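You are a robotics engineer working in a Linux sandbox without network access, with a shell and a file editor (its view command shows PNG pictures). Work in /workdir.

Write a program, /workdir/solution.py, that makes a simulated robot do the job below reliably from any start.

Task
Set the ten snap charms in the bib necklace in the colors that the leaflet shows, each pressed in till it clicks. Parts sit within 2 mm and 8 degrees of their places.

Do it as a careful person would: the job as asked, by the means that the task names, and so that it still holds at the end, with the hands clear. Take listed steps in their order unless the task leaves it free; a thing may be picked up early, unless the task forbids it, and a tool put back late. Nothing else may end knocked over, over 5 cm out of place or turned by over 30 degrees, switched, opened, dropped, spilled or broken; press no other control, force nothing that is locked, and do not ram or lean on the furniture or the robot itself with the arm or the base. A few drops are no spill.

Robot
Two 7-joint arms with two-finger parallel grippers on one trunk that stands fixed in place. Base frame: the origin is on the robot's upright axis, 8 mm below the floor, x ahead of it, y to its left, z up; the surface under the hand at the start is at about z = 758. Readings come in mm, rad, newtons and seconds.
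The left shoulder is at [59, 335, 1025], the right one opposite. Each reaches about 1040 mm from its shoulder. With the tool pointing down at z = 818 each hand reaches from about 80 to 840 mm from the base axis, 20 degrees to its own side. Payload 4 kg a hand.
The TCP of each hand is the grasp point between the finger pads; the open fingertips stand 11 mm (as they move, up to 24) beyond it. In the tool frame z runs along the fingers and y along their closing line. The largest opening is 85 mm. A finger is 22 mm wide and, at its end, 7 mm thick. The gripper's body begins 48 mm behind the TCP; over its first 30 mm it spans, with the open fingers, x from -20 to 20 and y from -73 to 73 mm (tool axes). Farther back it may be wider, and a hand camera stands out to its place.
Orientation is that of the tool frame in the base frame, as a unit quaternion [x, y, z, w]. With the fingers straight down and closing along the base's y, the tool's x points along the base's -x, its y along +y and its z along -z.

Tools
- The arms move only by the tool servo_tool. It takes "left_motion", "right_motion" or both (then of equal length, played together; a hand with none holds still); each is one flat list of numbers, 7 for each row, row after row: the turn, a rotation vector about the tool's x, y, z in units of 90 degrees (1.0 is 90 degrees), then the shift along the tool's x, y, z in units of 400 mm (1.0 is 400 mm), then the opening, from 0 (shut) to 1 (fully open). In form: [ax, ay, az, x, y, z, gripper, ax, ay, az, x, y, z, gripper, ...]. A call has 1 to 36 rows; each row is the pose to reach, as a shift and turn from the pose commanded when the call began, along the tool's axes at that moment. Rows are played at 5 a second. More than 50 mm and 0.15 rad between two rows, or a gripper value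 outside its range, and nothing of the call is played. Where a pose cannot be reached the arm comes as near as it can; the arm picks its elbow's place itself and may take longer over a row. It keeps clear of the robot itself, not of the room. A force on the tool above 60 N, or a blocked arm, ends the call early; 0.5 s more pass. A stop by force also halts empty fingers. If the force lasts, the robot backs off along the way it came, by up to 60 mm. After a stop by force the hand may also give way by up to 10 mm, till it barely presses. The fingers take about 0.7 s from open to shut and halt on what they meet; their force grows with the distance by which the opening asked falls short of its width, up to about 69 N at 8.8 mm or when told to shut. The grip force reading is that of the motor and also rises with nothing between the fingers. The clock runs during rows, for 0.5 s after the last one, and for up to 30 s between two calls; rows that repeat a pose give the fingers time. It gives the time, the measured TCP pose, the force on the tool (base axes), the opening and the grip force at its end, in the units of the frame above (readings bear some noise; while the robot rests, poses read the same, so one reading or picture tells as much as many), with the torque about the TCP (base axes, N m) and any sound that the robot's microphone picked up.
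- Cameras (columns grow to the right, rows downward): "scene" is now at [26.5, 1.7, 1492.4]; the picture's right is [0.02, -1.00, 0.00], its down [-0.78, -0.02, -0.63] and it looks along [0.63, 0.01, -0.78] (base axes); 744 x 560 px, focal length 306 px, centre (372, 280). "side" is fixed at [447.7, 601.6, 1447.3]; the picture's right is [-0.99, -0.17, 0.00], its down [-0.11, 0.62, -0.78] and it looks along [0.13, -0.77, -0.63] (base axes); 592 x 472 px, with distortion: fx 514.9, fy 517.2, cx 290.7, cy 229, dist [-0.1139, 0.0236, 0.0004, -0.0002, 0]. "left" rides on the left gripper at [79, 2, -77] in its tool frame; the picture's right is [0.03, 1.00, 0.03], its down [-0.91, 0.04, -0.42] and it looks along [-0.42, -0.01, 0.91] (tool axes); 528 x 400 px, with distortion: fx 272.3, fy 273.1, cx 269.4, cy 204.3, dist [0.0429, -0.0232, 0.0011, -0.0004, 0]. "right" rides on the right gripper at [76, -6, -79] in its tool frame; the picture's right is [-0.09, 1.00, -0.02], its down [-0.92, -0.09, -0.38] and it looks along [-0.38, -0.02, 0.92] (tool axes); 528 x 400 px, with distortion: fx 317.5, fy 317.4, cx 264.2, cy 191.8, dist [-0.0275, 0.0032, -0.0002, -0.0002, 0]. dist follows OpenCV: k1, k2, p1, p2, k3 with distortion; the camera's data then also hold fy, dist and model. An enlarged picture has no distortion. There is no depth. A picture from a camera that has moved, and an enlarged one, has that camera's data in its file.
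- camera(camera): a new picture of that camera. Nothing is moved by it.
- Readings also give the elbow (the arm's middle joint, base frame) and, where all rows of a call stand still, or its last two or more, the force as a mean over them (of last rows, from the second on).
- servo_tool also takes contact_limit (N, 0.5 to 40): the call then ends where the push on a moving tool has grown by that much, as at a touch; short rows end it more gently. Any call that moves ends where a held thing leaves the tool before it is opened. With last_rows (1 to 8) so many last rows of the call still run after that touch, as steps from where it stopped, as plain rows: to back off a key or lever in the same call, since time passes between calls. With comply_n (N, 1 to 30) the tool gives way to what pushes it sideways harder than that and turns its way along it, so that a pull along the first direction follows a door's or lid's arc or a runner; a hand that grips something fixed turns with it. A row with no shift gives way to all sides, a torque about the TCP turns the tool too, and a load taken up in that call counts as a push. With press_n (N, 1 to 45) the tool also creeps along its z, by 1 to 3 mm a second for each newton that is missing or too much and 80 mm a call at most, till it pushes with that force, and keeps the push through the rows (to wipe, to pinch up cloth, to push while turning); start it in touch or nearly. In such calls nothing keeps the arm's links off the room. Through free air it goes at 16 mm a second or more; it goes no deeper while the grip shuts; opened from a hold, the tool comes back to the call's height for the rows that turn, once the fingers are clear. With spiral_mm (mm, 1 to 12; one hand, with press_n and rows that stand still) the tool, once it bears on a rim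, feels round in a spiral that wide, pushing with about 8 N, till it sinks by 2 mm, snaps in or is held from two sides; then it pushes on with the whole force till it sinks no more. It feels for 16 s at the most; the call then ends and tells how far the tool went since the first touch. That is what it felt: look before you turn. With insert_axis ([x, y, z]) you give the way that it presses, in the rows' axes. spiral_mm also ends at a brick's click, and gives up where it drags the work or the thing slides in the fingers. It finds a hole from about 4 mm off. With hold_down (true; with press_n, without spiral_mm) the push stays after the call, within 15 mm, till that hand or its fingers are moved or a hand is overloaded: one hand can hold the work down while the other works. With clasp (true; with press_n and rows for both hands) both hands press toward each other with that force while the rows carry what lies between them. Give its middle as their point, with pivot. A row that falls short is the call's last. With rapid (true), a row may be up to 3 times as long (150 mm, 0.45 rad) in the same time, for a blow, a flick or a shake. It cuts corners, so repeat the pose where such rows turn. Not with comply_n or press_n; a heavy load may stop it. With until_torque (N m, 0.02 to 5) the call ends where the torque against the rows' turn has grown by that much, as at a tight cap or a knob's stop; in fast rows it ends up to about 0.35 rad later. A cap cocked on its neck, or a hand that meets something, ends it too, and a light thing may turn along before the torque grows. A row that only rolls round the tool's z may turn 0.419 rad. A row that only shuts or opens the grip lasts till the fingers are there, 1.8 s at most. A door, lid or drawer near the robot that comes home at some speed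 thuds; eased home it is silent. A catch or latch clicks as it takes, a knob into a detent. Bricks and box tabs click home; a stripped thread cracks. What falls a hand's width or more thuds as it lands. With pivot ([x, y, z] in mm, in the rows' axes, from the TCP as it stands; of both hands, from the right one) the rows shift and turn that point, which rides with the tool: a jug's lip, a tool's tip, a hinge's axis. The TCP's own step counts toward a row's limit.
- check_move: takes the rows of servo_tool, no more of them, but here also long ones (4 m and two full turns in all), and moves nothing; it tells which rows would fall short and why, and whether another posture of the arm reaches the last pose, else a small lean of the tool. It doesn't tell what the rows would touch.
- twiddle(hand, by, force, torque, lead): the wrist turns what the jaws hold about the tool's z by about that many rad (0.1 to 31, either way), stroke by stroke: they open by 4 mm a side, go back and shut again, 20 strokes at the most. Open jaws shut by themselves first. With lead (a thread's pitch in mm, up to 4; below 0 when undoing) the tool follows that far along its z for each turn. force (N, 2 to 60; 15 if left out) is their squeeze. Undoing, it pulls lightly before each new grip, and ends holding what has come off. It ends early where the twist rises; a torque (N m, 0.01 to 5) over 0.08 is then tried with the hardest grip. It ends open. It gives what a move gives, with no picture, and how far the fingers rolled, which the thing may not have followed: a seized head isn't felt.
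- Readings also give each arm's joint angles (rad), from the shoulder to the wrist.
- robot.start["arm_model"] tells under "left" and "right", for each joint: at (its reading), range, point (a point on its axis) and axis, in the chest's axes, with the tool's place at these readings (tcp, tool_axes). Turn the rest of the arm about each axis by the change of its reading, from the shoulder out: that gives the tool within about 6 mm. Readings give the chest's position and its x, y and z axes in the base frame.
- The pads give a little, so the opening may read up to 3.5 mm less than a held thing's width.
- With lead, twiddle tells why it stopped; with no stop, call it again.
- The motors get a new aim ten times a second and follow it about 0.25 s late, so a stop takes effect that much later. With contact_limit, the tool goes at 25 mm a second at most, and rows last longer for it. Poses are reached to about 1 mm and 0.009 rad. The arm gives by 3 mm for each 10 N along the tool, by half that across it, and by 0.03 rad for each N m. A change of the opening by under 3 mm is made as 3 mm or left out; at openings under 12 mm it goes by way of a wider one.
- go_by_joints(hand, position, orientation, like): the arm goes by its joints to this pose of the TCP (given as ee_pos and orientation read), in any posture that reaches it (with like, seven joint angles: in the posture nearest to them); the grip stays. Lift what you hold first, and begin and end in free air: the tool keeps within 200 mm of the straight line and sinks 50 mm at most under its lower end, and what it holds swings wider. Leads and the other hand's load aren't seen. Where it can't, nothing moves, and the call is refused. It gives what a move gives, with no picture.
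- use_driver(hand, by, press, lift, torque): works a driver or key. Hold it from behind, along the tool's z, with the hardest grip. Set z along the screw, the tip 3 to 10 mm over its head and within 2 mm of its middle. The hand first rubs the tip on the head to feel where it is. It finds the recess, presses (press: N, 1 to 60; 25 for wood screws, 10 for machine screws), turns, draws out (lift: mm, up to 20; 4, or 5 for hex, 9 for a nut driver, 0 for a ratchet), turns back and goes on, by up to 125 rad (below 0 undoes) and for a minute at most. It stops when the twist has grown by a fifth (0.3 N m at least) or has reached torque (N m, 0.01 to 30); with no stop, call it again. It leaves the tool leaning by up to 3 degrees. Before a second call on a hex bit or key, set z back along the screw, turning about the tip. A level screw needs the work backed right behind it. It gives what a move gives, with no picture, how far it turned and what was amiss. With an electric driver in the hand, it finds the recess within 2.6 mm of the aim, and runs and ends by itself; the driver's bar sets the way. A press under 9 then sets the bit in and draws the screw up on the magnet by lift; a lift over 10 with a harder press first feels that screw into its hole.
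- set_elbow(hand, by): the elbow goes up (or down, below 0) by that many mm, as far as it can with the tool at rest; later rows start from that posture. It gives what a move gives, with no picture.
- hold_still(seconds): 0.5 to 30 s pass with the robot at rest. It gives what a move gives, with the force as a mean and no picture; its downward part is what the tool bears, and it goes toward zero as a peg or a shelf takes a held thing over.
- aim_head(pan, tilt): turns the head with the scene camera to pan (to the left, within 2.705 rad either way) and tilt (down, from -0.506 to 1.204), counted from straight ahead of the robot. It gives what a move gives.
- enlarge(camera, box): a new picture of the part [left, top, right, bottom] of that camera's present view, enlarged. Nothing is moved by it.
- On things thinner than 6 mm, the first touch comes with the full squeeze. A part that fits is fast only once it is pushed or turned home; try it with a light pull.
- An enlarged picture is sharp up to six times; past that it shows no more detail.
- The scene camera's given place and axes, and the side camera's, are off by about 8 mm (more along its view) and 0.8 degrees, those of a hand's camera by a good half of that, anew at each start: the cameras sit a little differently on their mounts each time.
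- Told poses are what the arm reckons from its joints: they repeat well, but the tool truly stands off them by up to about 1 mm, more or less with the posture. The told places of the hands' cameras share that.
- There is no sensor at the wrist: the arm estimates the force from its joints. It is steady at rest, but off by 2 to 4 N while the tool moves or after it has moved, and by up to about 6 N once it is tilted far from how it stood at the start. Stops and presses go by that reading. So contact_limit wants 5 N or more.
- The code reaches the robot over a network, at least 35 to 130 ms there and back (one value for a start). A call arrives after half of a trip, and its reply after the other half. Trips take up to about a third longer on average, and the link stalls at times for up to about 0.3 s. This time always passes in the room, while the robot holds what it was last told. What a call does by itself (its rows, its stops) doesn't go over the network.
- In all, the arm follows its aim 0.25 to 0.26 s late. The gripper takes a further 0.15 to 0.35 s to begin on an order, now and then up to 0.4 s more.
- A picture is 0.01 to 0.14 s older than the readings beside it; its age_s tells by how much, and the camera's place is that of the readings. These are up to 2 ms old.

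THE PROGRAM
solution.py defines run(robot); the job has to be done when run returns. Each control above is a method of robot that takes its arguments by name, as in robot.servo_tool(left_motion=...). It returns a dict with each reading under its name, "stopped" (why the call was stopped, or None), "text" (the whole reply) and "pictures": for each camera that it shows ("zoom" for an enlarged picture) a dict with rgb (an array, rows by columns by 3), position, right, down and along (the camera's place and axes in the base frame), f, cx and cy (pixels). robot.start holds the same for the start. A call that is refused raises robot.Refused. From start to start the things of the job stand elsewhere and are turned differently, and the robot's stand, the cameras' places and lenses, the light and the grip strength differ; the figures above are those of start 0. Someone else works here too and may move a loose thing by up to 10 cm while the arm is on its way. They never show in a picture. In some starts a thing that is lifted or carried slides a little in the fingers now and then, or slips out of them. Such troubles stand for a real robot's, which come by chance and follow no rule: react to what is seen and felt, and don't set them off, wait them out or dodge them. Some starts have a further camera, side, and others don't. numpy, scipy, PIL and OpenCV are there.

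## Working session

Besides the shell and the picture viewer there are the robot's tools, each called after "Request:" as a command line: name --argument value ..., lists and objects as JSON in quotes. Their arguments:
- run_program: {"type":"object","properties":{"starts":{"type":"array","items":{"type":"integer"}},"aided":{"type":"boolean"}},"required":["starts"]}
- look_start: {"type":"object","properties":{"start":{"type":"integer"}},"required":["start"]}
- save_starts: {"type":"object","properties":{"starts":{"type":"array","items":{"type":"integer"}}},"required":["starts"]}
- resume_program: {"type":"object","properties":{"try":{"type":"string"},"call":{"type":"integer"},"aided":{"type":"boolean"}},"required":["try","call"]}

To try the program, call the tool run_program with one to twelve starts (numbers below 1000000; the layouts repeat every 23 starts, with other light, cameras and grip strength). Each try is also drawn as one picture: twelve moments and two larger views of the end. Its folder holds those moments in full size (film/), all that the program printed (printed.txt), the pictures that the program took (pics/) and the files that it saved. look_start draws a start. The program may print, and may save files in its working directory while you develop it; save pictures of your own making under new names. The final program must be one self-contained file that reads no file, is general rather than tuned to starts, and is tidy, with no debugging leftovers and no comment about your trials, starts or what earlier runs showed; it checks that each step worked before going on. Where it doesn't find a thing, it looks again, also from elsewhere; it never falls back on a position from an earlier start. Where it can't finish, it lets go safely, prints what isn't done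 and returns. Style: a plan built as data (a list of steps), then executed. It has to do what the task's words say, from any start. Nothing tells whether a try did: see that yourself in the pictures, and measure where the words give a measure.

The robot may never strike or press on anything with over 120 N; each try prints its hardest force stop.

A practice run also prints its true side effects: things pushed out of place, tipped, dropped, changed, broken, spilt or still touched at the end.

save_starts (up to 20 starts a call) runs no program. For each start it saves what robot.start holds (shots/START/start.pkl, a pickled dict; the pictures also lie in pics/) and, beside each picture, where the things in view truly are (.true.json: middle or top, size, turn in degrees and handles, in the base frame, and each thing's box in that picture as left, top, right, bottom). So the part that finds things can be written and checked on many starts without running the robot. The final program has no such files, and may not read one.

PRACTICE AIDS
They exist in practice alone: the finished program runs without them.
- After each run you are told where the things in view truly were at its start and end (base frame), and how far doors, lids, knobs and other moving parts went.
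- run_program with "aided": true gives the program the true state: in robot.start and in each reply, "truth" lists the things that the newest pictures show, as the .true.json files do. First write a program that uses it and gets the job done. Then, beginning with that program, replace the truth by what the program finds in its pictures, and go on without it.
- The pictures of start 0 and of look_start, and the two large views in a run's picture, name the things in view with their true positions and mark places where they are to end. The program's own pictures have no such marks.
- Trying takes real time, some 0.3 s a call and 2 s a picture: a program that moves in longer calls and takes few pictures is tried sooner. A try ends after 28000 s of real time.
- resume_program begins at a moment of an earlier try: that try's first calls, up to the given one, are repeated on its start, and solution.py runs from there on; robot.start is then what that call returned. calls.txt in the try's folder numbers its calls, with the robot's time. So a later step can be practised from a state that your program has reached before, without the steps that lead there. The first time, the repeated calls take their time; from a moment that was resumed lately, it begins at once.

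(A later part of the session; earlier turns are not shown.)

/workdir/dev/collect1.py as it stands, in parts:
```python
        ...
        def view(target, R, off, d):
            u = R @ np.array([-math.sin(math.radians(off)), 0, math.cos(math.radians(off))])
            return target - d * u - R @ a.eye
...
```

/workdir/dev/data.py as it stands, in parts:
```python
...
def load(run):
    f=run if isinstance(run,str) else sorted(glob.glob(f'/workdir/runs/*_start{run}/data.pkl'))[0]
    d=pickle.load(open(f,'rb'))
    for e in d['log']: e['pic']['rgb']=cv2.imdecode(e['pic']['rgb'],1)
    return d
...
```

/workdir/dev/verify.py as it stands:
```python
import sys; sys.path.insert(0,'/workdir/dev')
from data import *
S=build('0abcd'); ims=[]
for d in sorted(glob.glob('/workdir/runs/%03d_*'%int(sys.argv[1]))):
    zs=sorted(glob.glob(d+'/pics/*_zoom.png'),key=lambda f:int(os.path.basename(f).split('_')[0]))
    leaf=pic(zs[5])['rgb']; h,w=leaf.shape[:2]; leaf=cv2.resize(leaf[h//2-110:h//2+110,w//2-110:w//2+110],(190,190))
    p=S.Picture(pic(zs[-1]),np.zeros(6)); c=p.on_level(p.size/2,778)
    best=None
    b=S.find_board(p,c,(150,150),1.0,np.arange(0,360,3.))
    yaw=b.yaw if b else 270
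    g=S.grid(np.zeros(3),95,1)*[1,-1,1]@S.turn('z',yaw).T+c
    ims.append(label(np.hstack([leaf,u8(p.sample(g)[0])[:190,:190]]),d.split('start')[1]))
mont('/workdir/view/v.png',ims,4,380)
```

View /workdir/view/v.png

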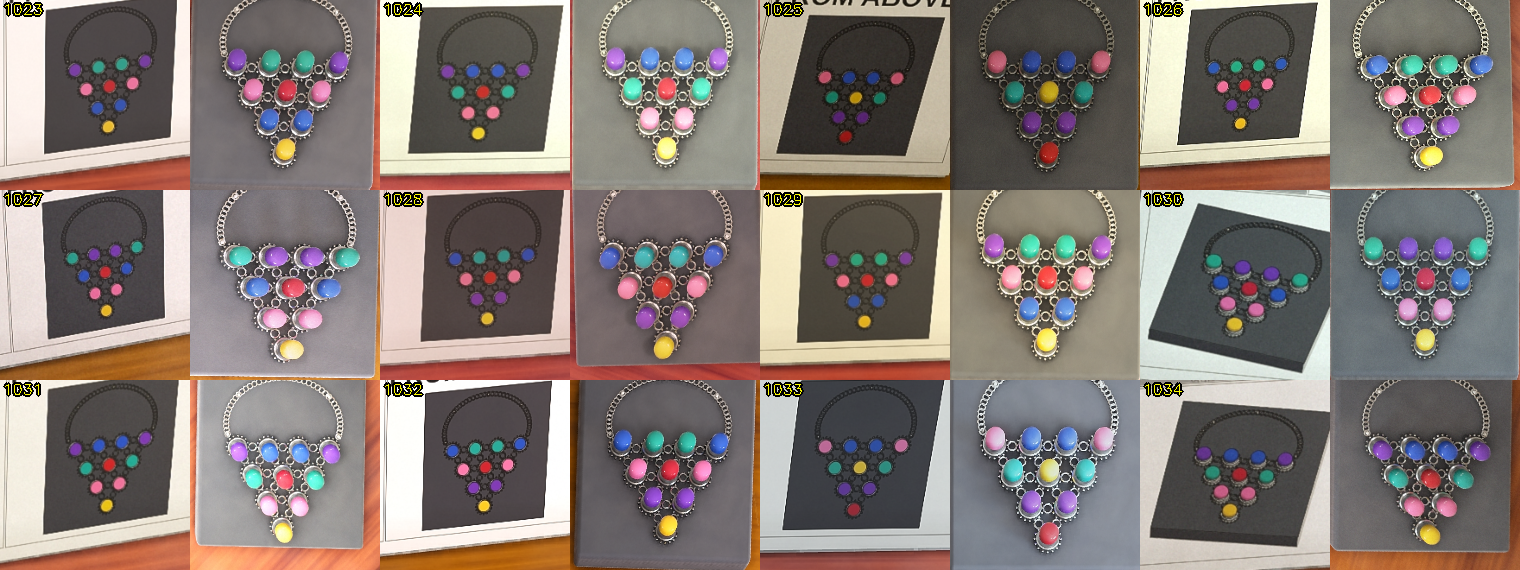

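Request:
run_program --starts '[1035,1036,1037,1038,1039,1040,1041,1042,1043,1044,1045]'

```text
start 1035: the program ran to its end; ended at 640 s after 393 calls; force stops 0; side effects: none; picture: runs/041_start1035/film.png
truly, at the start (base frame, mm): necklace board middle [593.0, -128.0, 770.0], turned 61.0 degrees; snap charm middle [607.0, 83.0, 780.0], turned -94.0 degrees; snap charm middle [684.0, 163.0, 765.0], turned -30.0 degrees; snap charm middle [670.0, 204.0, 765.0], turned 166.0 degrees; snap charm middle [755.0, 75.0, 765.0], turned -29.0 degrees; snap charm middle [667.0, 63.0, 778.0], turned 138.0 degrees; snap charm middle [569.0, 86.0, 780.0], turned -94.0 degrees; snap charm middle [697.0, 93.0, 778.0], turned -9.0 degrees; snap charm middle [727.0, 168.0, 765.0], turned -172.0 degrees; snap charm middle [727.0, 37.0, 765.0], turned 38.0 degrees; snap charm middle [644.0, 97.0, 778.0], turned 14.0 degrees; charm holder middle [646.0, 100.0, 767.0], turned -94.0 degrees; order slip middle [671.0, 454.0, 758.0], turned -98.0 degrees
truly, at the end (base frame, mm): necklace board middle [593.0, -128.0, 770.0], turned 61.0 degrees; snap charm middle [604.0, -80.0, 786.0], turned -108.0 degrees; snap charm middle [589.0, -108.0, 786.0], turned -70.0 degrees; snap charm middle [574.0, -136.0, 786.0], turned -174.0 degrees; snap charm middle [558.0, -163.0, 786.0], turned -62.0 degrees; snap charm middle [590.0, -163.0, 786.0], turned 83.0 degrees; snap charm middle [605.0, -135.0, 786.0], turned -130.0 degrees; snap charm middle [620.0, -107.0, 786.0], turned -71.0 degrees; snap charm middle [621.0, -162.0, 786.0], turned 160.0 degrees; snap charm middle [637.0, -134.0, 786.0], turned 98.0 degrees; snap charm middle [653.0, -161.0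, 786.0], turned -52.0 degrees; bracelet sleeve middle [561.0, -632.0, 764.0], turned -98.0 degrees; order slip middle [671.0, 454.0, 758.0], turned -98.0 degrees; sold stamp middle [520.0, -737.0, 794.0], turned -98.0 degrees
truly, parts that move: label printer print button slides from 0 (shut) to 2 (open) mm: -0 at the start, -0 to -0 on the way, -0 at the end; label printer power button slides from 0 (shut) to 2 (open) mm: -0 at the start, -0 to -0 on the way, -0 at the end; seal embosser handle turns from 0 (shut) to 18 (open) degrees: -0 at the start, -0 to -0 on the way, -0 at the end; label printer lid turns from 0 (shut) to 100 (open) degrees: -0 at the start, -0 to -0 on the way, -0 at the end
All ten charms have clicked into their sockets.

start 1036: the program ran to its end; ended at 785 s after 485 calls; force stops 0; side effects: none; picture: runs/041_start1036/film.png
truly, at the start (base frame, mm): necklace board middle [554.0, -118.0, 761.0], turned -84.0 degrees; snap charm middle [631.0, 99.0, 770.0], turned -87.0 degrees; snap charm middle [656.0, 234.0, 755.0], turned -10.0 degrees; snap charm middle [675.0, 84.0, 768.0], turned -27.0 degrees; snap charm middle [637.0, 192.0, 755.0], turned -13.0 degrees; snap charm middle [531.0, 106.0, 768.0], turned -162.0 degrees; snap charm middle [499.0, 72.0, 768.0], turned 61.0 degrees; snap charm middle [506.0, 131.0, 770.0], turned -87.0 degrees; snap charm middle [590.0, 176.0, 755.0], turned -106.0 degrees; snap charm middle [547.0, 134.0, 770.0], turned -87.0 degrees; snap charm middle [643.0, 61.0, 755.0], turned 175.0 degrees; charm holder middle [589.0, 116.0, 757.0], turned -87.0 degrees; leaflet middle [796.0, -244.0, 942.0], turned -93.0 degrees; tape roll middle [863.0, -191.0, 1229.0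], turned -92.0 degrees
truly, at the end (base frame, mm): necklace board middle [554.0, -118.0, 761.0], turned -84.0 degrees; snap charm middle [563.0, -65.0, 779.0], turned -86.0 degrees; snap charm middle [567.0, -99.0, 779.0], turned -28.0 degrees; snap charm middle [570.0, -134.0, 779.0], turned -6.0 degrees; snap charm middle [573.0, -168.0, 779.0], turned -58.0 degrees; snap charm middle [535.0, -85.0, 779.0], turned -102.0 degrees; snap charm middle [538.0, -119.0, 779.0], turned -40.0 degrees; snap charm middle [542.0, -154.0, 779.0], turned -150.0 degrees; snap charm middle [510.0, -140.0, 779.0], turned 167.0 degrees; snap charm middle [507.0, -105.0, 779.0], turned -40.0 degrees; snap charm middle [479.0, -125.0, 779.0], turned -130.0 degrees; order slip middle [552.0, 467.0, 748.0], turned -91.0 degrees; flower brooch middle [549.0, 577.0, 752.0], turned 179.0 degrees; bracelet sleeve middle [575.0, -624.0, 754.0], turned -91.0 degrees; hang tag middle [676.0, 444.0, 748.0], turned -86.0 degrees
truly, parts that move: label printer print button slides from 0 (shut) to 2 (open) mm: -0 at the start, -0 to -0 on the way, -0 at the end; label printer power button slides from 0 (shut) to 2 (open) mm: -0 at the start, -0 to -0 on the way, -0 at the end; seal embosser handle turns from 0 (shut) to 18 (open) degrees: -0 at the start, -0 to -0 on the way, -0 at the end; label printer lid turns from 0 (shut) to 100 (open) degrees: -0 at the start, -0 to -0 on the way, -0 at the end
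All ten charms have clicked into their sockets.

start 1037: the program ran to its end; ended at 886 s after 480 calls; force stops 0; side effects: none; picture: runs/041_start1037/film.png
truly, at the start (base frame, mm): necklace board middle [620.0, -130.0, 753.0], turned 157.0 degrees; snap charm middle [589.0, 188.0, 748.0], turned 16.0 degrees; snap charm middle [662.0, 129.0, 762.0], turned -79.0 degrees; snap charm middle [637.0, 160.0, 761.0], turned -162.0 degrees; snap charm middle [582.0, 230.0, 748.0], turned 146.0 degrees; snap charm middle [539.0, 123.0, 761.0], turned 157.0 degrees; snap charm middle [545.0, 88.0, 761.0], turned -86.0 degrees; snap charm middle [588.0, 76.0, 748.0], turned 114.0 degrees; snap charm middle [652.0, 209.0, 748.0], turned 113.0 degrees; snap charm middle [771.0, 189.0, 748.0], turned -105.0 degrees; snap charm middle [683.0, 130.0, 761.0], turned -101.0 degrees; order slip middle [511.0, 476.0, 741.0], turned -79.0 degrees; charm holder middle [618.0, 140.0, 750.0], turned -79.0 degrees; hang tag middle [638.0, 480.0, 741.0], turned -74.0 degrees; flower brooch middle [485.0, 583.0, 745.0], turned -169.0 degrees; leaflet middle [911.0, -162.0, 935.0], turned -79.0 degrees
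truly, at the end (base frame, mm): necklace board middle [620.0, -130.0, 753.0], turned 157.0 degrees; snap charm middle [570.0, -124.0, 770.0], turned -81.0 degrees; snap charm middle [600.0, -136.0, 770.0], turned -111.0 degrees; snap charm middle [629.0, -148.0, 770.0], turned 149.0 degrees; snap charm middle [659.0, -160.0, 770.0], turned 115.0 degrees; snap charm middle [596.0, -104.0, 770.0], turned -144.0 degrees; snap charm middle [625.0, -116.0, 770.0], turned -101.0 degrees; snap charm middle [655.0, -129.0, 770.0], turned 158.0 degrees; snap charm middle [651.0, -97.0, 770.0], turned 74.0 degrees; snap charm middle [621.0, -85.0, 770.0], turned -88.0 degrees; snap charm middle [646.0, -65.0, 770.0], turned -107.0 degrees; order slip middle [511.0, 476.0, 741.0], turned -79.0 degrees; flower brooch middle [485.0, 583.0, 745.0], turned -169.0 degrees; bead bracelet middle [486.0, 685.0, 747.0]; gift box lid middle [614.0, 603.0, 768.0], turned -166.0 degrees; hang tag middle [638.0, 480.0, 741.0], turned -74.0 degrees
truly, parts that move: label printer print button slides from 0 (shut) to 2 (open) mm: -0 at the start, -0 to -0 on the way, -0 at the end; label printer power button slides from 0 (shut) to 2 (open) mm: -0 at the start, -0 to -0 on the way, -0 at the end; seal embosser handle turns from 0 (shut) to 18 (open) degrees: -0 at the start, -0 to -0 on the way, -0 at the end; label printer lid turns from 0 (shut) to 100 (open) degrees: -0 at the start, -0 to -0 on the way, -0 at the end; code scanner power button slides from 0 (shut) to 2 (open) mm: -0 at the start, -0 to -0 on the way, -0 at the end
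All ten charms have clicked into their sockets.

start 1038: the program ran to its end; ended at 791 s after 479 calls; force stops 0; side effects: none; picture: runs/041_start1038/film.png
truly, at the start (base frame, mm): necklace board middle [540.0, -36.0, 761.0], turned -120.0 degrees; snap charm middle [526.0, 155.0, 768.0], turned -92.0 degrees; snap charm middle [621.0, 255.0, 755.0], turned -95.0 degrees; snap charm middle [543.0, 266.0, 755.0], turned -91.0 degrees; snap charm middle [478.0, 211.0, 768.0], turned -19.0 degrees; snap charm middle [603.0, 152.0, 768.0], turned -92.0 degrees; snap charm middle [488.0, 156.0, 768.0], turned -92.0 degrees; snap charm middle [604.0, 192.0, 768.0], turned -92.0 degrees; snap charm middle [581.0, 270.0, 755.0], turned -39.0 degrees; snap charm middle [695.0, 187.0, 755.0], turned 122.0 degrees; snap charm middle [565.0, 153.0, 768.0], turned -92.0 degrees; charm holder middle [565.0, 173.0, 756.0], turned -92.0 degrees; leaflet middle [817.0, -160.0, 941.0], turned -87.0 degrees; label printer print button middle [812.0, 35.0, 834.0], slid to -0.0 (shut 0.0, open 2.0); order slip middle [514.0, 530.0, 747.0], turned -87.0 degrees; label printer power button middle [809.0, 103.0, 834.0], slid to -0.0 (shut 0.0, open 2.0)
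truly, at the end (base frame, mm): necklace board middle [540.0, -36.0, 761.0], turned -121.0 degrees; snap charm middle [580.0, 3.0, 779.0], turned -75.0 degrees; snap charm middle [562.0, -28.0, 779.0], turned -124.0 degrees; snap charm middle [544.0, -59.0, 779.0], turned -82.0 degrees; snap charm middle [525.0, -90.0, 779.0], turned -69.0 degrees; snap charm middle [544.0, 4.0, 779.0], turned -73.0 degrees; snap charm middle [526.0, -27.0, 779.0], turned -82.0 degrees; snap charm middle [508.0, -59.0, 779.0], turned -109.0 degrees; snap charm middle [508.0, 4.0, 779.0], turned -23.0 degrees; snap charm middle [490.0, -27.0, 779.0], turned -25.0 degrees; snap charm middle [472.0, 4.0, 779.0], turned -22.0 degrees; order slip middle [514.0, 530.0, 747.0], turned -87.0 degrees; flower brooch middle [504.0, 639.0, 751.0], turned -177.0 degrees; bracelet sleeve middle [617.0, -557.0, 753.0], turned -87.0 degrees; hang tag middle [640.0, 516.0, 747.0], turned -82.0 degrees; charm holder middle [565.0, 174.0, 756.0], turned -92.0 degrees
truly, parts that move: label printer print button slides from 0 (shut) to 2 (open) mm: -0 at the start, -0 to -0 on the way, -0 at the end; label printer power button slides from 0 (shut) to 2 (open) mm: -0 at the start, -0 to -0 on the way, -0 at the end; label printer lid turns from 0 (shut) to 100 (open) degrees: -0 at the start, -0 to -0 on the way, -0 at the end; code scanner power button slides from 0 (shut) to 2 (open) mm: -0 at the start, -0 to -0 on the way, -0 at the end; seal embosser handle turns from 0 (shut) to 18 (open) degrees: -0 at the start, -0 to -0 on the way, -0 at the end
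All ten charms have clicked into their sockets.

start 1039: the program ran to its end; ended at 824 s after 482 calls; force stops 0; side effects: none; picture: runs/041_start1039/film.png
truly, at the start (base frame, mm): necklace board middle [576.0, -209.0, 770.0], turned 129.0 degrees; snap charm middle [533.0, 17.0, 781.0], turned -108.0 degrees; snap charm middle [604.0, 19.0, 776.0], turned 11.0 degrees; snap charm middle [710.0, 52.0, 776.0], turned 66.0 degrees; snap charm middle [624.0, 74.0, 764.0], turned -66.0 degrees; snap charm middle [578.0, -19.0, 777.0], turned -86.0 degrees; snap charm middle [618.0, -17.0, 777.0], turned -86.0 degrees; snap charm middle [670.0, 13.0, 776.0], turned 135.0 degrees; snap charm middle [628.0, 129.0, 764.0], turned 112.0 degrees; snap charm middle [580.0, 80.0, 764.0], turned 101.0 degrees; snap charm middle [545.0, -99.0, 764.0], turned 29.0 degrees; order slip middle [579.0, 364.0, 757.0], turned -90.0 degrees; charm holder middle [616.0, 6.0, 765.0], turned -86.0 degrees; hang tag middle [704.0, 344.0, 757.0], turned -85.0 degrees; flower brooch middle [573.0, 474.0, 760.0], turned -180.0 degrees; gift box lid middle [703.0, 469.0, 783.0], turned -177.0 degrees
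truly, at the end (base frame, mm): necklace board middle [576.0, -209.0, 770.0], turned 129.0 degrees; snap charm middle [598.0, -259.0, 787.0], turned -166.0 degrees; snap charm middle [554.0, -204.0, 787.0], turned 20.0 degrees; snap charm middle [576.0, -232.0, 787.0], turned 12.0 degrees; snap charm middle [533.0, -177.0, 787.0], turned -58.0 degrees; snap charm middle [610.0, -226.0, 787.0], turned -101.0 degrees; snap charm middle [589.0, -199.0, 787.0], turned -71.0 degrees; snap charm middle [567.0, -172.0, 787.0], turned 84.0 degrees; snap charm middle [601.0, -167.0, 787.0], turned 84.0 degrees; snap charm middle [623.0, -194.0, 787.0], turned 70.0 degrees; snap charm middle [636.0, -162.0, 787.0], turned -138.0 degrees; flower brooch middle [573.0, 474.0, 760.0], turned -180.0 degrees; order slip middle [579.0, 364.0, 757.0], turned -90.0 degrees; bead bracelet middle [593.0, 574.0, 763.0]; gift box lid middle [703.0, 469.0, 783.0], turned -177.0 degrees
truly, parts that move: label printer power button slides from 0 (shut) to 2 (open) mm: -0 at the start, -0 to -0 on the way, -0 at the end; label printer print button slides from 0 (shut) to 2 (open) mm: -0 at the start, -0 to -0 on the way, -0 at the end; seal embosser handle turns from 0 (shut) to 18 (open) degrees: -0 at the start, -0 to -0 on the way, -0 at the end; code scanner power button slides from 0 (shut) to 2 (open) mm: -0 at the start, -0 to -0 on the way, -0 at the end; label printer lid turns from 0 (shut) to 100 (open) degrees: -0 at the start, -0 to -0 on the way, -0 at the end
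All ten charms have clicked into their sockets.

start 1040: the program ran to its end; ended at 708 s after 419 calls; force stops 0; side effects: none; picture: runs/041_start1040/film.png
truly, at the start (base frame, mm): necklace board middle [612.0, -220.0, 770.0], turned -91.0 degrees; snap charm middle [663.0, 27.0, 777.0], turned -166.0 degrees; snap charm middle [582.0, 47.0, 777.0], turned 167.0 degrees; snap charm middle [547.0, 93.0, 777.0], turned -117.0 degrees; snap charm middle [588.0, 138.0, 765.0], turned 92.0 degrees; snap charm middle [658.0, 123.0, 765.0], turned 160.0 degrees; snap charm middle [548.0, 39.0, 778.0], turned -104.0 degrees; snap charm middle [718.0, -40.0, 765.0], turned -174.0 degrees; snap charm middle [705.0, -10.0, 777.0], turned 51.0 degrees; snap charm middle [696.0, 133.0, 765.0], turned 105.0 degrees; snap charm middle [716.0, 45.0, 777.0], turned 85.0 degrees; charm holder middle [624.0, 40.0, 766.0], turned -104.0 degrees; order slip middle [585.0, 370.0, 758.0], turned -91.0 degrees
truly, at the end (base frame, mm): necklace board middle [612.0, -220.0, 770.0], turned -91.0 degrees; snap charm middle [626.0, -173.0, 786.0], turned 150.0 degrees; snap charm middle [626.0, -205.0, 786.0], turned 84.0 degrees; snap charm middle [625.0, -236.0, 786.0], turned 121.0 degrees; snap charm middle [625.0, -268.0, 786.0], turned 22.0 degrees; snap charm middle [599.0, -188.0, 786.0], turned 140.0 degrees; snap charm middle [598.0, -220.0, 786.0], turned -155.0 degrees; snap charm middle [598.0, -251.0, 786.0], turned -179.0 degrees; snap charm middle [571.0, -204.0, 786.0], turned 48.0 degrees; snap charm middle [571.0, -235.0, 786.0], turned 79.0 degrees; snap charm middle [544.0, -219.0, 786.0], turned 65.0 degrees; flower brooch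 middle [583.0, 480.0, 763.0], turned 179.0 degrees; order slip middle [585.0, 370.0, 758.0], turned -91.0 degrees; bead bracelet middle [606.0, 580.0, 764.0]
truly, parts that move: label printer print button slides from 0 (shut) to 2 (open) mm: -0 at the start, -0 to -0 on the way, -0 at the end; label printer power button slides from 0 (shut) to 2 (open) mm: -0 at the start, -0 to -0 on the way, -0 at the end; label printer lid turns from 0 (shut) to 100 (open) degrees: -0 at the start, -0 to -0 on the way, -0 at the end; seal embosser handle turns from 0 (shut) to 18 (open) degrees: -0 at the start, -0 to -0 on the way, -0 at the end; code scanner power button slides from 0 (shut) to 2 (open) mm: -0 at the start, -0 to -0 on the way, -0 at the end
All ten charms have clicked into their sockets.

start 1041: the program ran to its end; ended at 677 s after 428 calls; force stops 0; side effects: none; picture: runs/041_start1041/film.png
truly, at the start (base frame, mm): necklace board middle [590.0, -76.0, 760.0], turned -68.0 degrees; snap charm middle [577.0, 125.0, 766.0], turned -82.0 degrees; snap charm middle [575.0, 217.0, 754.0], turned -141.0 degrees; snap charm middle [672.0, 275.0, 754.0], turned -179.0 degrees; snap charm middle [535.0, 161.0, 766.0], turned -82.0 degrees; snap charm middle [633.0, 118.0, 766.0], turned -149.0 degrees; snap charm middle [538.0, 83.0, 754.0], turned 179.0 degrees; snap charm middle [546.0, 263.0, 754.0], turned -38.0 degrees; snap charm middle [614.0, 254.0, 754.0], turned 12.0 degrees; snap charm middle [703.0, 159.0, 766.0], turned 40.0 degrees; snap charm middle [611.0, 153.0, 766.0], turned -45.0 degrees; charm holder middle [610.0, 151.0, 755.0], turned -82.0 degrees; order slip middle [520.0, 492.0, 747.0], turned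 -82.0 degrees; hang tag middle [647.0, 490.0, 747.0], turned -77.0 degrees; code scanner power button middle [893.0, 253.0, 1011.0], slid to -0.0 (shut 0.0, open 2.0); flower brooch middle [499.0, 600.0, 751.0], turned -172.0 degrees
truly, at the end (base frame, mm): necklace board middle [590.0, -76.0, 760.0], turned -67.0 degrees; snap charm middle [584.0, -26.0, 776.0], turned -112.0 degrees; snap charm middle [608.0, -86.0, 776.0], turned 166.0 degrees; snap charm middle [596.0, -56.0, 776.0], turned 151.0 degrees; snap charm middle [621.0, -116.0, 776.0], turned -127.0 degrees; snap charm middle [564.0, -52.0, 776.0], turned -176.0 degrees; snap charm middle [576.0, -82.0, 776.0], turned -173.0 degrees; snap charm middle [589.0, -112.0, 776.0], turned -97.0 degrees; snap charm middle [557.0, -107.0, 776.0], turned -47.0 degrees; snap charm middle [544.0, -77.0, 776.0], turned -20.0 degrees; snap charm middle [524.0, -103.0, 776.0], turned -55.0 degrees; order slip middle [520.0, 492.0, 747.0], turned -82.0 degrees; flower brooch middle [499.0, 600.0, 751.0], turned -172.0 degrees; hang tag middle [647.0, 490.0, 747.0], turned -77.0 degrees; gift box lid middle [629.0, 614.0, 774.0], turned -169.0 degrees; bead bracelet middle [505.0, 702.0, 753.0]
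truly, parts that move: code scanner power button slides from 0 (shut) to 2 (open) mm: -0 at the start, -0 to -0 on the way, -0 at the end; label printer print button slides from 0 (shut) to 2 (open) mm: -0 at the start, -0 to -0 on the way, -0 at the end; label printer power button slides from 0 (shut) to 2 (open) mm: -0 at the start, -0 to -0 on the way, -0 at the end; label printer lid turns from 0 (shut) to 100 (open) degrees: -0 at the start, -0 to -0 on the way, -0 at the end; seal embosser handle turns from 0 (shut) to 18 (open) degrees: -0 at the start, -0 to -0 on the way, -0 at the end
All ten charms have clicked into their sockets.

start 1042: the program ran to its end; ended at 840 s after 488 calls; force stops 0; side effects: none; picture: runs/041_start1042/film.png
truly, at the start (base frame, mm): necklace board middle [648.0, -171.0, 769.0], turned -101.0 degrees; snap charm middle [622.0, 13.0, 777.0], turned 116.0 degrees; snap charm middle [598.0, -27.0, 763.0], turned -24.0 degrees; snap charm middle [588.0, 124.0, 763.0], turned -104.0 degrees; snap charm middle [704.0, 160.0, 763.0], turned -125.0 degrees; snap charm middle [586.0, 8.0, 777.0], turned -24.0 degrees; snap charm middle [603.0, 38.0, 776.0], turned 24.0 degrees; snap charm middle [671.0, 6.0, 776.0], turned -166.0 degrees; snap charm middle [639.0, 88.0, 763.0], turned 9.0 degrees; snap charm middle [762.0, 30.0, 763.0], turned 2.0 degrees; snap charm middle [761.0, 67.0, 763.0], turned 10.0 degrees; charm holder middle [654.0, 38.0, 764.0], turned -81.0 degrees; order slip middle [566.0, 378.0, 755.0], turned -82.0 degrees; label printer print button middle [911.0, -85.0, 842.0], slid to -0.0 (shut 0.0, open 2.0); label printer power button middle [901.0, -17.0, 842.0], slid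 to -0.0 (shut 0.0, open 2.0)
truly, at the end (base frame, mm): necklace board middle [648.0, -172.0, 769.0], turned -101.0 degrees; snap charm middle [672.0, -121.0, 787.0], turned 145.0 degrees; snap charm middle [659.0, -192.0, 787.0], turned -70.0 degrees; snap charm middle [666.0, -157.0, 787.0], turned -104.0 degrees; snap charm middle [652.0, -227.0, 787.0], turned -168.0 degrees; snap charm middle [639.0, -133.0, 787.0], turned -97.0 degrees; snap charm middle [632.0, -168.0, 787.0], turned 178.0 degrees; snap charm middle [625.0, -204.0, 787.0], turned 169.0 degrees; snap charm middle [598.0, -180.0, 787.0], turned -120.0 degrees; snap charm middle [605.0, -145.0, 787.0], turned -6.0 degrees; snap charm middle [571.0, -157.0, 787.0], turned -32.0 degrees; flower brooch middle [545.0, 486.0, 759.0], turned -172.0 degrees; order slip middle [566.0, 378.0, 755.0], turned -82.0 degrees; bead bracelet middle [550.0, 588.0, 760.0]; gift box lid middle [674.0, 500.0, 781.0], turned -169.0 degrees; gift box middle [674.0, 500.0, 770.0], turned -169.0 degrees
truly, parts that move: label printer print button slides from 0 (shut) to 2 (open) mm: -0 at the start, -0 to -0 on the way, -0 at the end; label printer power button slides from 0 (shut) to 2 (open) mm: -0 at the start, -0 to -0 on the way, -0 at the end; label printer lid turns from 0 (shut) to 100 (open) degrees: -0 at the start, -0 to -0 on the way, -0 at the end; seal embosser handle turns from 0 (shut) to 18 (open) degrees: -0 at the start, -0 to -0 on the way, -0 at the end; code scanner power button slides from 0 (shut) to 2 (open) mm: -0 at the start, -0 to -0 on the way, -0 at the end
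All ten charms have clicked into their sockets.

start 1043: the program ran to its end; ended at 838 s after 494 calls; force stops 0; side effects: none; picture: runs/041_start1043/film.png
truly, at the start (base frame, mm): necklace board middle [591.0, 37.0, 771.0], turned 96.0 degrees; snap charm middle [610.0, 206.0, 777.0], turned 91.0 degrees; snap charm middle [555.0, 168.0, 777.0], turned -125.0 degrees; snap charm middle [488.0, 212.0, 777.0], turned -72.0 degrees; snap charm middle [631.0, 313.0, 765.0], turned 56.0 degrees; snap charm middle [642.0, 240.0, 776.0], turned 171.0 degrees; snap charm middle [502.0, 171.0, 777.0], turned -72.0 degrees; snap charm middle [663.0, 205.0, 776.0], turned 72.0 degrees; snap charm middle [566.0, 285.0, 765.0], turned 76.0 degrees; snap charm middle [553.0, 336.0, 765.0], turned -135.0 degrees; snap charm middle [574.0, 194.0, 777.0], turned -72.0 degrees; charm holder middle [567.0, 215.0, 765.0], turned -72.0 degrees; leaflet middle [878.0, -86.0, 951.0], turned -81.0 degrees; code scanner power button middle [863.0, 330.0, 1021.0], slid to -0.0 (shut 0.0, open 2.0); order slip middle [489.0, 569.0, 757.0], turned -82.0 degrees; label printer print button middle [834.0, 105.0, 844.0], slid to -0.0 (shut 0.0, open 2.0)
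truly, at the end (base frame, mm): necklace board middle [521.0, -32.0, 771.0], turned 96.0 degrees; snap charm middle [511.0, -87.0, 789.0], turned 11.0 degrees; snap charm middle [508.0, -52.0, 789.0], turned -107.0 degrees; snap charm middle [504.0, -16.0, 789.0], turned -84.0 degrees; snap charm middle [500.0, 19.0, 789.0], turned -43.0 degrees; snap charm middle [533.0, 5.0, 789.0], turned -162.0 degrees; snap charm middle [537.0, -31.0, 789.0], turned -50.0 degrees; snap charm middle [540.0, -66.0, 789.0], turned 60.0 degrees; snap charm middle [569.0, -45.0, 789.0], turned -25.0 degrees; snap charm middle [566.0, -10.0, 789.0], turned -175.0 degrees; snap charm middle [598.0, -25.0, 789.0], turned -70.0 degrees; order slip middle [489.0, 569.0, 757.0], turned -82.0 degrees; flower brooch middle [468.0, 677.0, 761.0], turned 8.0 degrees; charm holder middle [567.0, 215.0, 765.0], turned -72.0 degrees; hang tag middle [616.0, 567.0, 757.0], turned -77.0 degrees; bracelet sleeve middle [697.0, -503.0, 763.0], turned -82.0 degrees
truly, parts that move: code scanner power button slides from 0 (shut) to 2 (open) mm: -0 at the start, -0 to -0 on the way, -0 at the end; label printer print button slides from 0 (shut) to 2 (open) mm: -0 at the start, -0 to -0 on the way, -0 at the end; label printer power button slides from 0 (shut) to 2 (open) mm: -0 at the start, -0 to -0 on the way, -0 at the end; label printer lid turns from 0 (shut) to 100 (open) degrees: -0 at the start, -0 to -0 on the way, -0 at the end; seal embosser handle turns from 0 (shut) to 18 (open) degrees: -0 at the start, -0 to -0 on the way, -0 at the end
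Setback in trying to measure the necklace: the sockets are not where they were
All ten charms have clicked into their sockets.

start 1044: the program ran to its end; ended at 897 s after 569 calls; force stops 0; side effects: none; picture: runs/041_start1044/film.png
truly, at the start (base frame, mm): necklace board middle [617.0, -178.0, 760.0], turned -112.0 degrees; snap charm middle [602.0, 142.0, 755.0], turned 66.0 degrees; snap charm middle [698.0, 63.0, 767.0], turned -95.0 degrees; snap charm middle [575.0, 76.0, 767.0], turned 126.0 degrees; snap charm middle [692.0, 190.0, 755.0], turned -176.0 degrees; snap charm middle [604.0, 61.0, 768.0], turned -85.0 degrees; snap charm middle [623.0, 99.0, 767.0], turned 169.0 degrees; snap charm middle [552.0, 200.0, 755.0], turned -28.0 degrees; snap charm middle [681.0, 154.0, 755.0], turned 47.0 degrees; snap charm middle [749.0, 161.0, 755.0], turned -159.0 degrees; snap charm middle [643.0, 64.0, 768.0], turned -85.0 degrees; charm holder middle [641.0, 85.0, 756.0], turned -85.0 degrees; leaflet middle [899.0, -248.0, 941.0], turned -85.0 degrees; order slip middle [573.0, 430.0, 747.0], turned -85.0 degrees
truly, at the end (base frame, mm): necklace board middle [616.0, -179.0, 760.0], turned -112.0 degrees; snap charm middle [648.0, -136.0, 778.0], turned 3.0 degrees; snap charm middle [635.0, -168.0, 778.0], turned -56.0 degrees; snap charm middle [622.0, -200.0, 778.0], turned 75.0 degrees; snap charm middle [609.0, -232.0, 778.0], turned 110.0 degrees; snap charm middle [614.0, -141.0, 778.0], turned -96.0 degrees; snap charm middle [601.0, -173.0, 778.0], turned -160.0 degrees; snap charm middle [588.0, -204.0, 778.0], turned -59.0 degrees; snap charm middle [580.0, -145.0, 778.0], turned -5.0 degrees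; snap charm middle [567.0, -177.0, 778.0], turned -68.0 degrees; snap charm middle [546.0, -150.0, 778.0], turned -129.0 degrees; order slip middle [573.0, 430.0, 747.0], turned -85.0 degrees; flower brooch middle [559.0, 539.0, 751.0], turned -175.0 degrees; bead bracelet middle [571.0, 641.0, 753.0]
truly, parts that move: label printer print button slides from 0 (shut) to 2 (open) mm: -0 at the start, -0 to -0 on the way, -0 at the end; label printer power button slides from 0 (shut) to 2 (open) mm: -0 at the start, -0 to -0 on the way, -0 at the end; label printer lid turns from 0 (shut) to 100 (open) degrees: -0 at the start, -0 to -0 on the way, -0 at the end; seal embosser handle turns from 0 (shut) to 18 (open) degrees: -0 at the start, -0 to -0 on the way, -0 at the end; code scanner power button slides from 0 (shut) to 2 (open) mm: -0 at the start, -0 to -0 on the way, -0 at the end
All ten charms have clicked into their sockets.

start 1045: the program ran to its end; ended at 763 s after 455 calls; force stops 0; side effects: none; picture: runs/041_start1045/film.png
truly, at the start (base frame, mm): necklace board middle [652.0, -72.0, 764.0], turned -84.0 degrees; snap charm middle [555.0, 232.0, 758.0], turned -110.0 degrees; snap charm middle [624.0, 143.0, 770.0], turned -27.0 degrees; snap charm middle [529.0, 141.0, 771.0], turned 112.0 degrees; snap charm middle [580.0, 163.0, 772.0], turned -80.0 degrees; snap charm middle [596.0, 212.0, 758.0], turned -12.0 degrees; snap charm middle [546.0, 116.0, 772.0], turned -80.0 degrees; snap charm middle [690.0, 123.0, 771.0], turned 25.0 degrees; snap charm middle [617.0, 82.0, 758.0], turned -110.0 degrees; snap charm middle [669.0, 228.0, 758.0], turned -55.0 degrees; snap charm middle [728.0, 152.0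, 771.0], turned 132.0 degrees; charm holder middle [623.0, 150.0, 759.0], turned -80.0 degrees; leaflet middle [907.0, -171.0, 945.0], turned -80.0 degrees; order slip middle [524.0, 477.0, 751.0], turned -80.0 degrees
truly, at the end (base frame, mm): necklace board middle [652.0, -72.0, 764.0], turned -84.0 degrees; snap charm middle [670.0, -120.0, 780.0], turned 173.0 degrees; snap charm middle [667.0, -87.0, 780.0], turned -164.0 degrees; snap charm middle [664.0, -54.0, 780.0], turned 7.0 degrees; snap charm middle [661.0, -21.0, 780.0], turned -76.0 degrees; snap charm middle [634.0, -40.0, 780.0], turned -31.0 degrees; snap charm middle [637.0, -73.0, 780.0], turned -129.0 degrees; snap charm middle [640.0, -106.0, 780.0], turned 70.0 degrees; snap charm middle [607.0, -59.0, 780.0], turned -82.0 degrees; snap charm middle [610.0, -92.0, 780.0], turned -130.0 degrees; snap charm middle [580.0, -79.0, 780.0], turned 110.0 degrees; order slip middle [524.0, 477.0, 751.0], turned -80.0 degrees; flower brooch middle [501.0, 585.0, 756.0], turned -170.0 degrees; bead bracelet middle [504.0, 687.0, 756.0]; gift box lid middle [630.0, 602.0, 777.0], turned -167.0 degrees; hang tag middle [651.0, 478.0, 751.0], turned -75.0 degrees
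truly, parts that move: label printer print button slides from 0 (shut) to 2 (open) mm: -0 at the start, -0 to -0 on the way, -0 at the end; label printer power button slides from 0 (shut) to 2 (open) mm: -0 at the start, -0 to -0 on the way, -0 at the end; label printer lid turns from 0 (shut) to 100 (open) degrees: -0 at the start, -0 to -0 on the way, -0 at the end; seal embosser handle turns from 0 (shut) to 18 (open) degrees: -0 at the start, -0 to -0 on the way, -0 at the end; code scanner power button slides from 0 (shut) to 2 (open) mm: -0 at the start, -0 to -0 on the way, -0 at the end
Setback in trying to set the charm in socket 5: the charm is no longer where it was
All ten charms have clicked into their sockets.
```

```bash
cd /workdir && md5sum solution.py && python dev/verify.py 41 && ls runs/041_start1043 && sed -n 1,45p runs/041_start1043/calls.txt | cut -c1-140
```

```text
1df8ed076cd655a24ddbcb7b217e340b  solution.py
calls.txt
film
film.png
pics
printed.txt
solution.py
1 8.5 s go_by_joints
2 16.5 s go_by_joints
3 16.5 s enlarge
4 17.1 s enlarge
5 17.9 s enlarge
6 24.3 s enlarge
7 24.5 s enlarge
8 24.7 s enlarge
9 25.0 s enlarge
10 25.2 s enlarge
11 25.9 s enlarge
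12 32.9 s servo_tool
13 34.6 s servo_tool
14 36.4 s servo_tool
15 37.6 s servo_tool
16 37.6 s enlarge
17 39.9 s servo_tool
18 41.9 s servo_tool
19 42.0 s enlarge
20 44.4 s servo_tool
21 46.6 s servo_tool
22 46.7 s enlarge
23 48.7 s servo_tool
24 48.8 s enlarge
25 49.0 s enlarge
26 50.4 s servo_tool
27 52.4 s servo_tool
28 54.2 s servo_tool
29 55.4 s servo_tool
30 55.5 s enlarge
31 55.7 s enlarge
32 56.4 s enlarge
33 63.1 s servo_tool
34 64.9 s servo_tool
35 66.8 s servo_tool
36 68.0 s servo_tool
37 68.1 s enlarge
38 70.4 s servo_tool
39 72.4 s servo_tool
40 72.4 s enlarge
41 74.7 s servo_tool
42 76.7 s servo_tool
43 76.8 s enlarge
44 79.0 s servo_tool
45 81.0 s servo_tool
```

View /workdir/view/v.png

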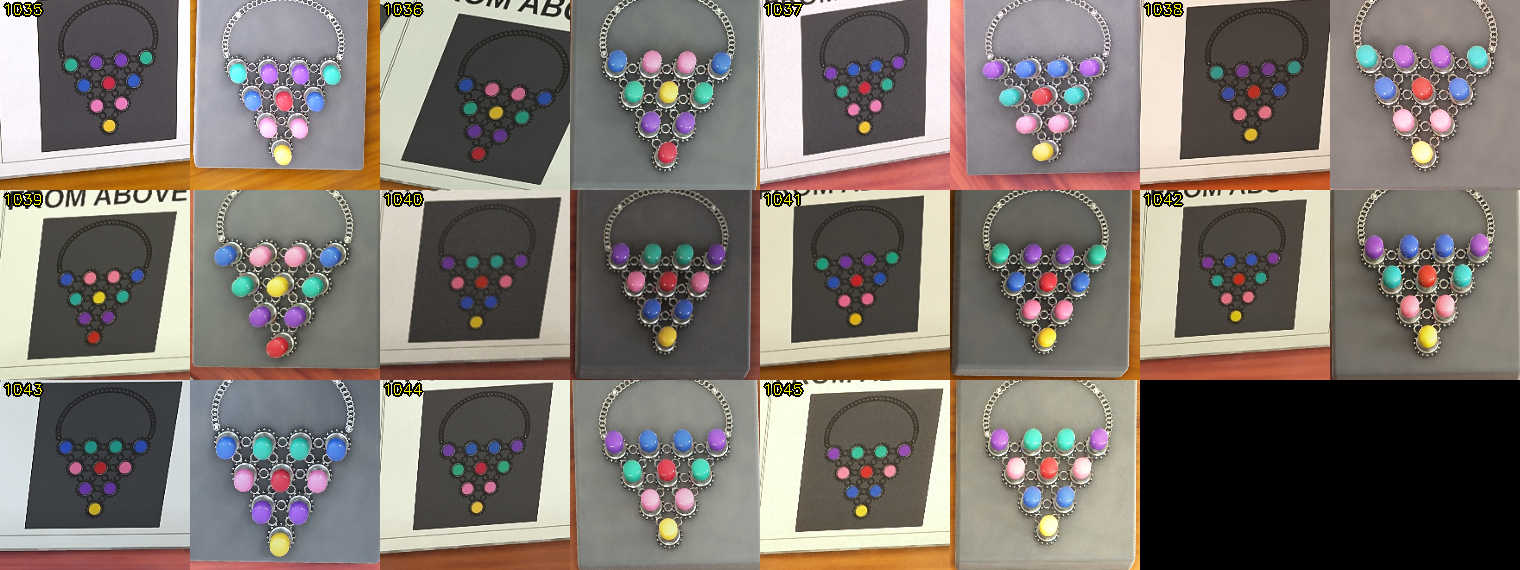

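View /workdir/runs/041_start1043/film.png

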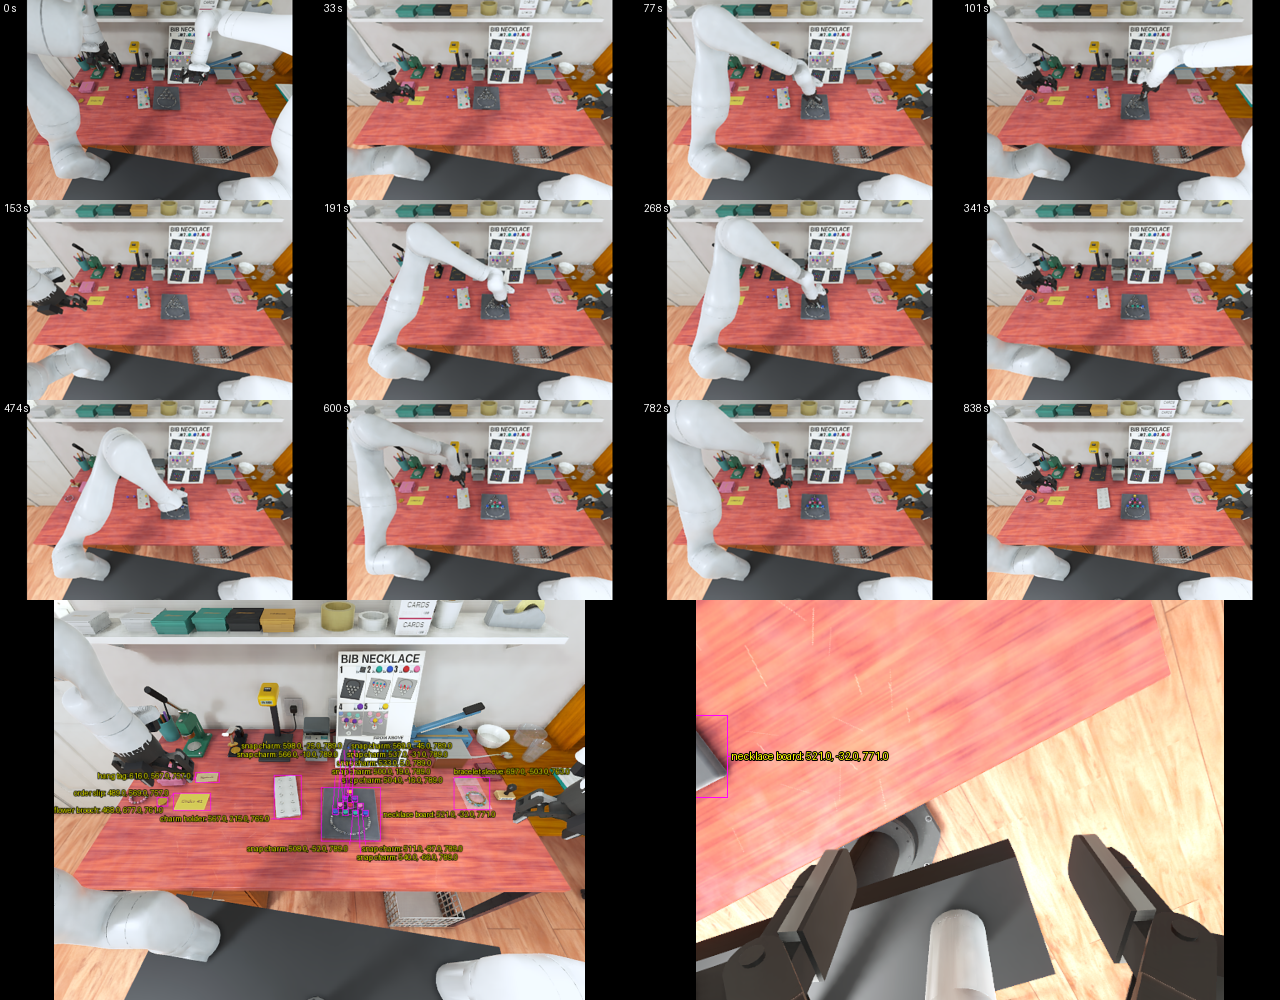

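```bash
cd /workdir && cat > dev/measure.py <<'EOF'
import numpy as np
from scipy.optimize import least_squares
D = {
1023:((589,-276,771,-95),788,"607 -227 601 -294 604 -260 599 -327 571 -308 574 -274 577 -241 543 -289 546 -255 516 -269"),
1024:((628,-127,772,-93),789,"644 -78 640 -144 642 -111 638 -177 611 -159 613 -126 614 -93 583 -141 585 -108 555 -123"),
1025:((549,-240,771,-95),789,"567 -190 561 -259 564 -225 558 -293 530 -273 533 -239 536 -205 505 -219 502 -254 473 -234"),
1026:((655,-179,759,-35),777,"619 -135 679 -177 649 -156 708 -197 675 -213 646 -192 616 -171 643 -228 613 -207 610 -243"),
1027:((639,-178,760,-19),778,"593 -146 661 -170 627 -158 695 -181 668 -205 634 -193 600 -182 641 -229 607 -217 614 -253"),
1028:((591,3,758,122),776,"551 40 588 -19 569 11 606 -49 623 -18 604 12 586 41 639 13 621 42 656 43"),
1029:((626,-167,755,-94),772,"645 -115 640 -185 642 -150 637 -220 613 -131 611 -166 608 -201 581 -146 579 -181 550 -162"),
1030:((601,70,757,-81),775,"624 21 613 90 618 55 608 125 591 33 586 68 580 103 558 46 553 81 526 59"),
1031:((541,-206,754,46),769,"565 -163 543 -186 521 -209 499 -231 530 -239 551 -216 573 -194 582 -224 560 -247 591 -254"),
1032:((674,-123,770,-81),787,"679 -74 684 -105 689 -137 694 -169 665 -157 659 -126 654 -94 635 -146 629 -115 605 -135"),
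1033:((548,-56,772,-85),789,"557 -4 560 -37 563 -71 566 -105 535 -91 532 -57 529 -23 501 -43 504 -77 474 -62"),
1034:((649,-158,754,24),770,"600 -166 629 -153 659 -139 688 -126 626 -185 655 -171 685 -158 652 -203 682 -190 679 -222"),
1035:((593,-128,770,61),786,"604 -80 589 -108 574 -136 558 -163 590 -163 605 -135 620 -107 621 -162 637 -134 653 -161"),
1036:((554,-118,761,-84),779,"563 -65 567 -99 570 -134 573 -168 535 -85 538 -119 542 -154 510 -140 507 -105 479 -125"),
1037:((620,-130,753,157),770,"570 -124 600 -136 629 -148 659 -160 596 -104 625 -116 655 -129 651 -97 621 -85 646 -65"),
1038:((540,-36,761,-121),779,"580 3 562 -28 544 -59 525 -90 544 4 526 -27 508 -59 508 4 490 -27 472 4"),
1039:((576,-209,770,129),787,"598 -259 554 -204 576 -232 533 -177 610 -226 589 -199 567 -172 601 -167 623 -194 636 -162"),
1040:((612,-220,770,-91),786,"626 -173 626 -205 625 -236 625 -268 599 -188 598 -220 598 -251 571 -204 571 -235 544 -219"),
1041:((590,-76,760,-67),776,"584 -26 608 -86 596 -56 621 -116 564 -52 576 -82 589 -112 557 -107 544 -77 524 -103"),
1042:((648,-172,769,-101),787,"672 -121 659 -192 666 -157 652 -227 639 -133 632 -168 625 -204 598 -180 605 -145 571 -157"),
1043:((521,-32,771,96),789,"511 -87 508 -52 504 -16 500 19 533 5 537 -31 540 -66 569 -45 566 -10 598 -25"),
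1044:((616,-179,760,-112),778,"648 -136 635 -168 622 -200 609 -232 614 -141 601 -173 588 -204 580 -145 567 -177 546 -150"),
1045:((652,-72,764,-84),780,"670 -120 667 -87 664 -54 661 -21 634 -40 637 -73 640 -106 607 -59 610 -92 580 -79")}
L = np.array([33.2*complex(k-(c-1)/2,(c-3)*.75**.5) for c in (4,3,2,1) for k in range(c)]) - 16j
for s,(b,z,t) in D.items():
    p=np.array(t.split(),float).reshape(-1,2)@[1,1j]
    m=lambda x: complex(x[0],x[1])+x[3]*L*np.exp(1j*np.radians(x[2]))
    x0=[b[0],b[1],b[3],1]; k=np.abs(p[:,None]-m(x0)).argmin(1)
    x=least_squares(lambda x:(p-m(x)[k]).view(float),x0).x
    print(s,'sockets',len(set(k)),'worst %.2f mm'%np.abs(p-m(x)[k]).max(),'scale %.3f'%x[3],'height/scale %.1f'%((z-b[2])/x[3]),'yaw off %.1f'%(x[2]-b[3]))
EOF
python dev/measure.py
python - <<'EOF'
import json,glob,os
fs=sorted(glob.glob('/workdir/runs/041_start1043/pics/*_zoom.json'),key=lambda f:int(os.path.basename(f).split('_')[0]))
for f in fs[8:16]:
    d=json.load(open(f)); print(os.path.basename(f),[round(v) for v in d['position']])
EOF
cmp solution.py runs/041_start1043/solution.py && echo same
```

```text
1023 sockets 10 worst 0.57 mm scale 1.012 height/scale 16.8 yaw off 0.0
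1024 sockets 10 worst 0.50 mm scale 0.996 height/scale 17.1 yaw off -0.1
1025 sockets 10 worst 0.53 mm scale 1.036 height/scale 17.4 yaw off -0.0
1026 sockets 10 worst 0.58 mm scale 1.089 height/scale 16.5 yaw off 0.0
1027 sockets 10 worst 0.47 mm scale 1.086 height/scale 16.6 yaw off 0.2
1028 sockets 10 worst 0.59 mm scale 1.051 height/scale 17.1 yaw off -0.3
1029 sockets 10 worst 0.53 mm scale 1.058 height/scale 16.1 yaw off 0.1
1030 sockets 10 worst 0.55 mm scale 1.058 height/scale 17.0 yaw off -0.3
1031 sockets 10 worst 0.58 mm scale 0.949 height/scale 15.8 yaw off -0.0
1032 sockets 10 worst 0.68 mm scale 0.962 height/scale 17.7 yaw off 0.5
1033 sockets 10 worst 0.56 mm scale 1.023 height/scale 16.6 yaw off 0.2
1034 sockets 10 worst 0.59 mm scale 0.972 height/scale 16.5 yaw off 0.5
1035 sockets 10 worst 0.64 mm scale 0.952 height/scale 16.8 yaw off 0.2
1036 sockets 10 worst 0.57 mm scale 1.042 height/scale 17.3 yaw off -0.5
1037 sockets 10 worst 0.47 mm scale 0.964 height/scale 17.6 yaw off 0.6
1038 sockets 10 worst 0.55 mm scale 1.087 height/scale 16.6 yaw off 0.6
1039 sockets 10 worst 0.52 mm scale 1.047 height/scale 16.2 yaw off -0.5
1040 sockets 10 worst 0.50 mm scale 0.948 height/scale 16.9 yaw off 0.1
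1041 sockets 10 worst 0.65 mm scale 0.977 height/scale 16.4 yaw off -0.7
1042 sockets 10 worst 0.67 mm scale 1.080 height/scale 16.7 yaw off 0.2
1043 sockets 10 worst 0.58 mm scale 1.074 height/scale 16.8 yaw off -0.2
1044 sockets 10 worst 0.42 mm scale 1.036 height/scale 17.4 yaw off -0.4
1045 sockets 10 worst 0.61 mm scale 0.997 height/scale 16.1 yaw off -0.7
014_zoom.json [24, 11, 1490]
020_zoom.json [602, 52, 1056]
024_zoom.json [590, 117, 994]
028_zoom.json [506, 88, 979]
030_zoom.json [624, 31, 956]
031_zoom.json [624, 31, 957]
037_zoom.json [24, 11, 1490]
038_zoom.json [24, 11, 1490]
same
```

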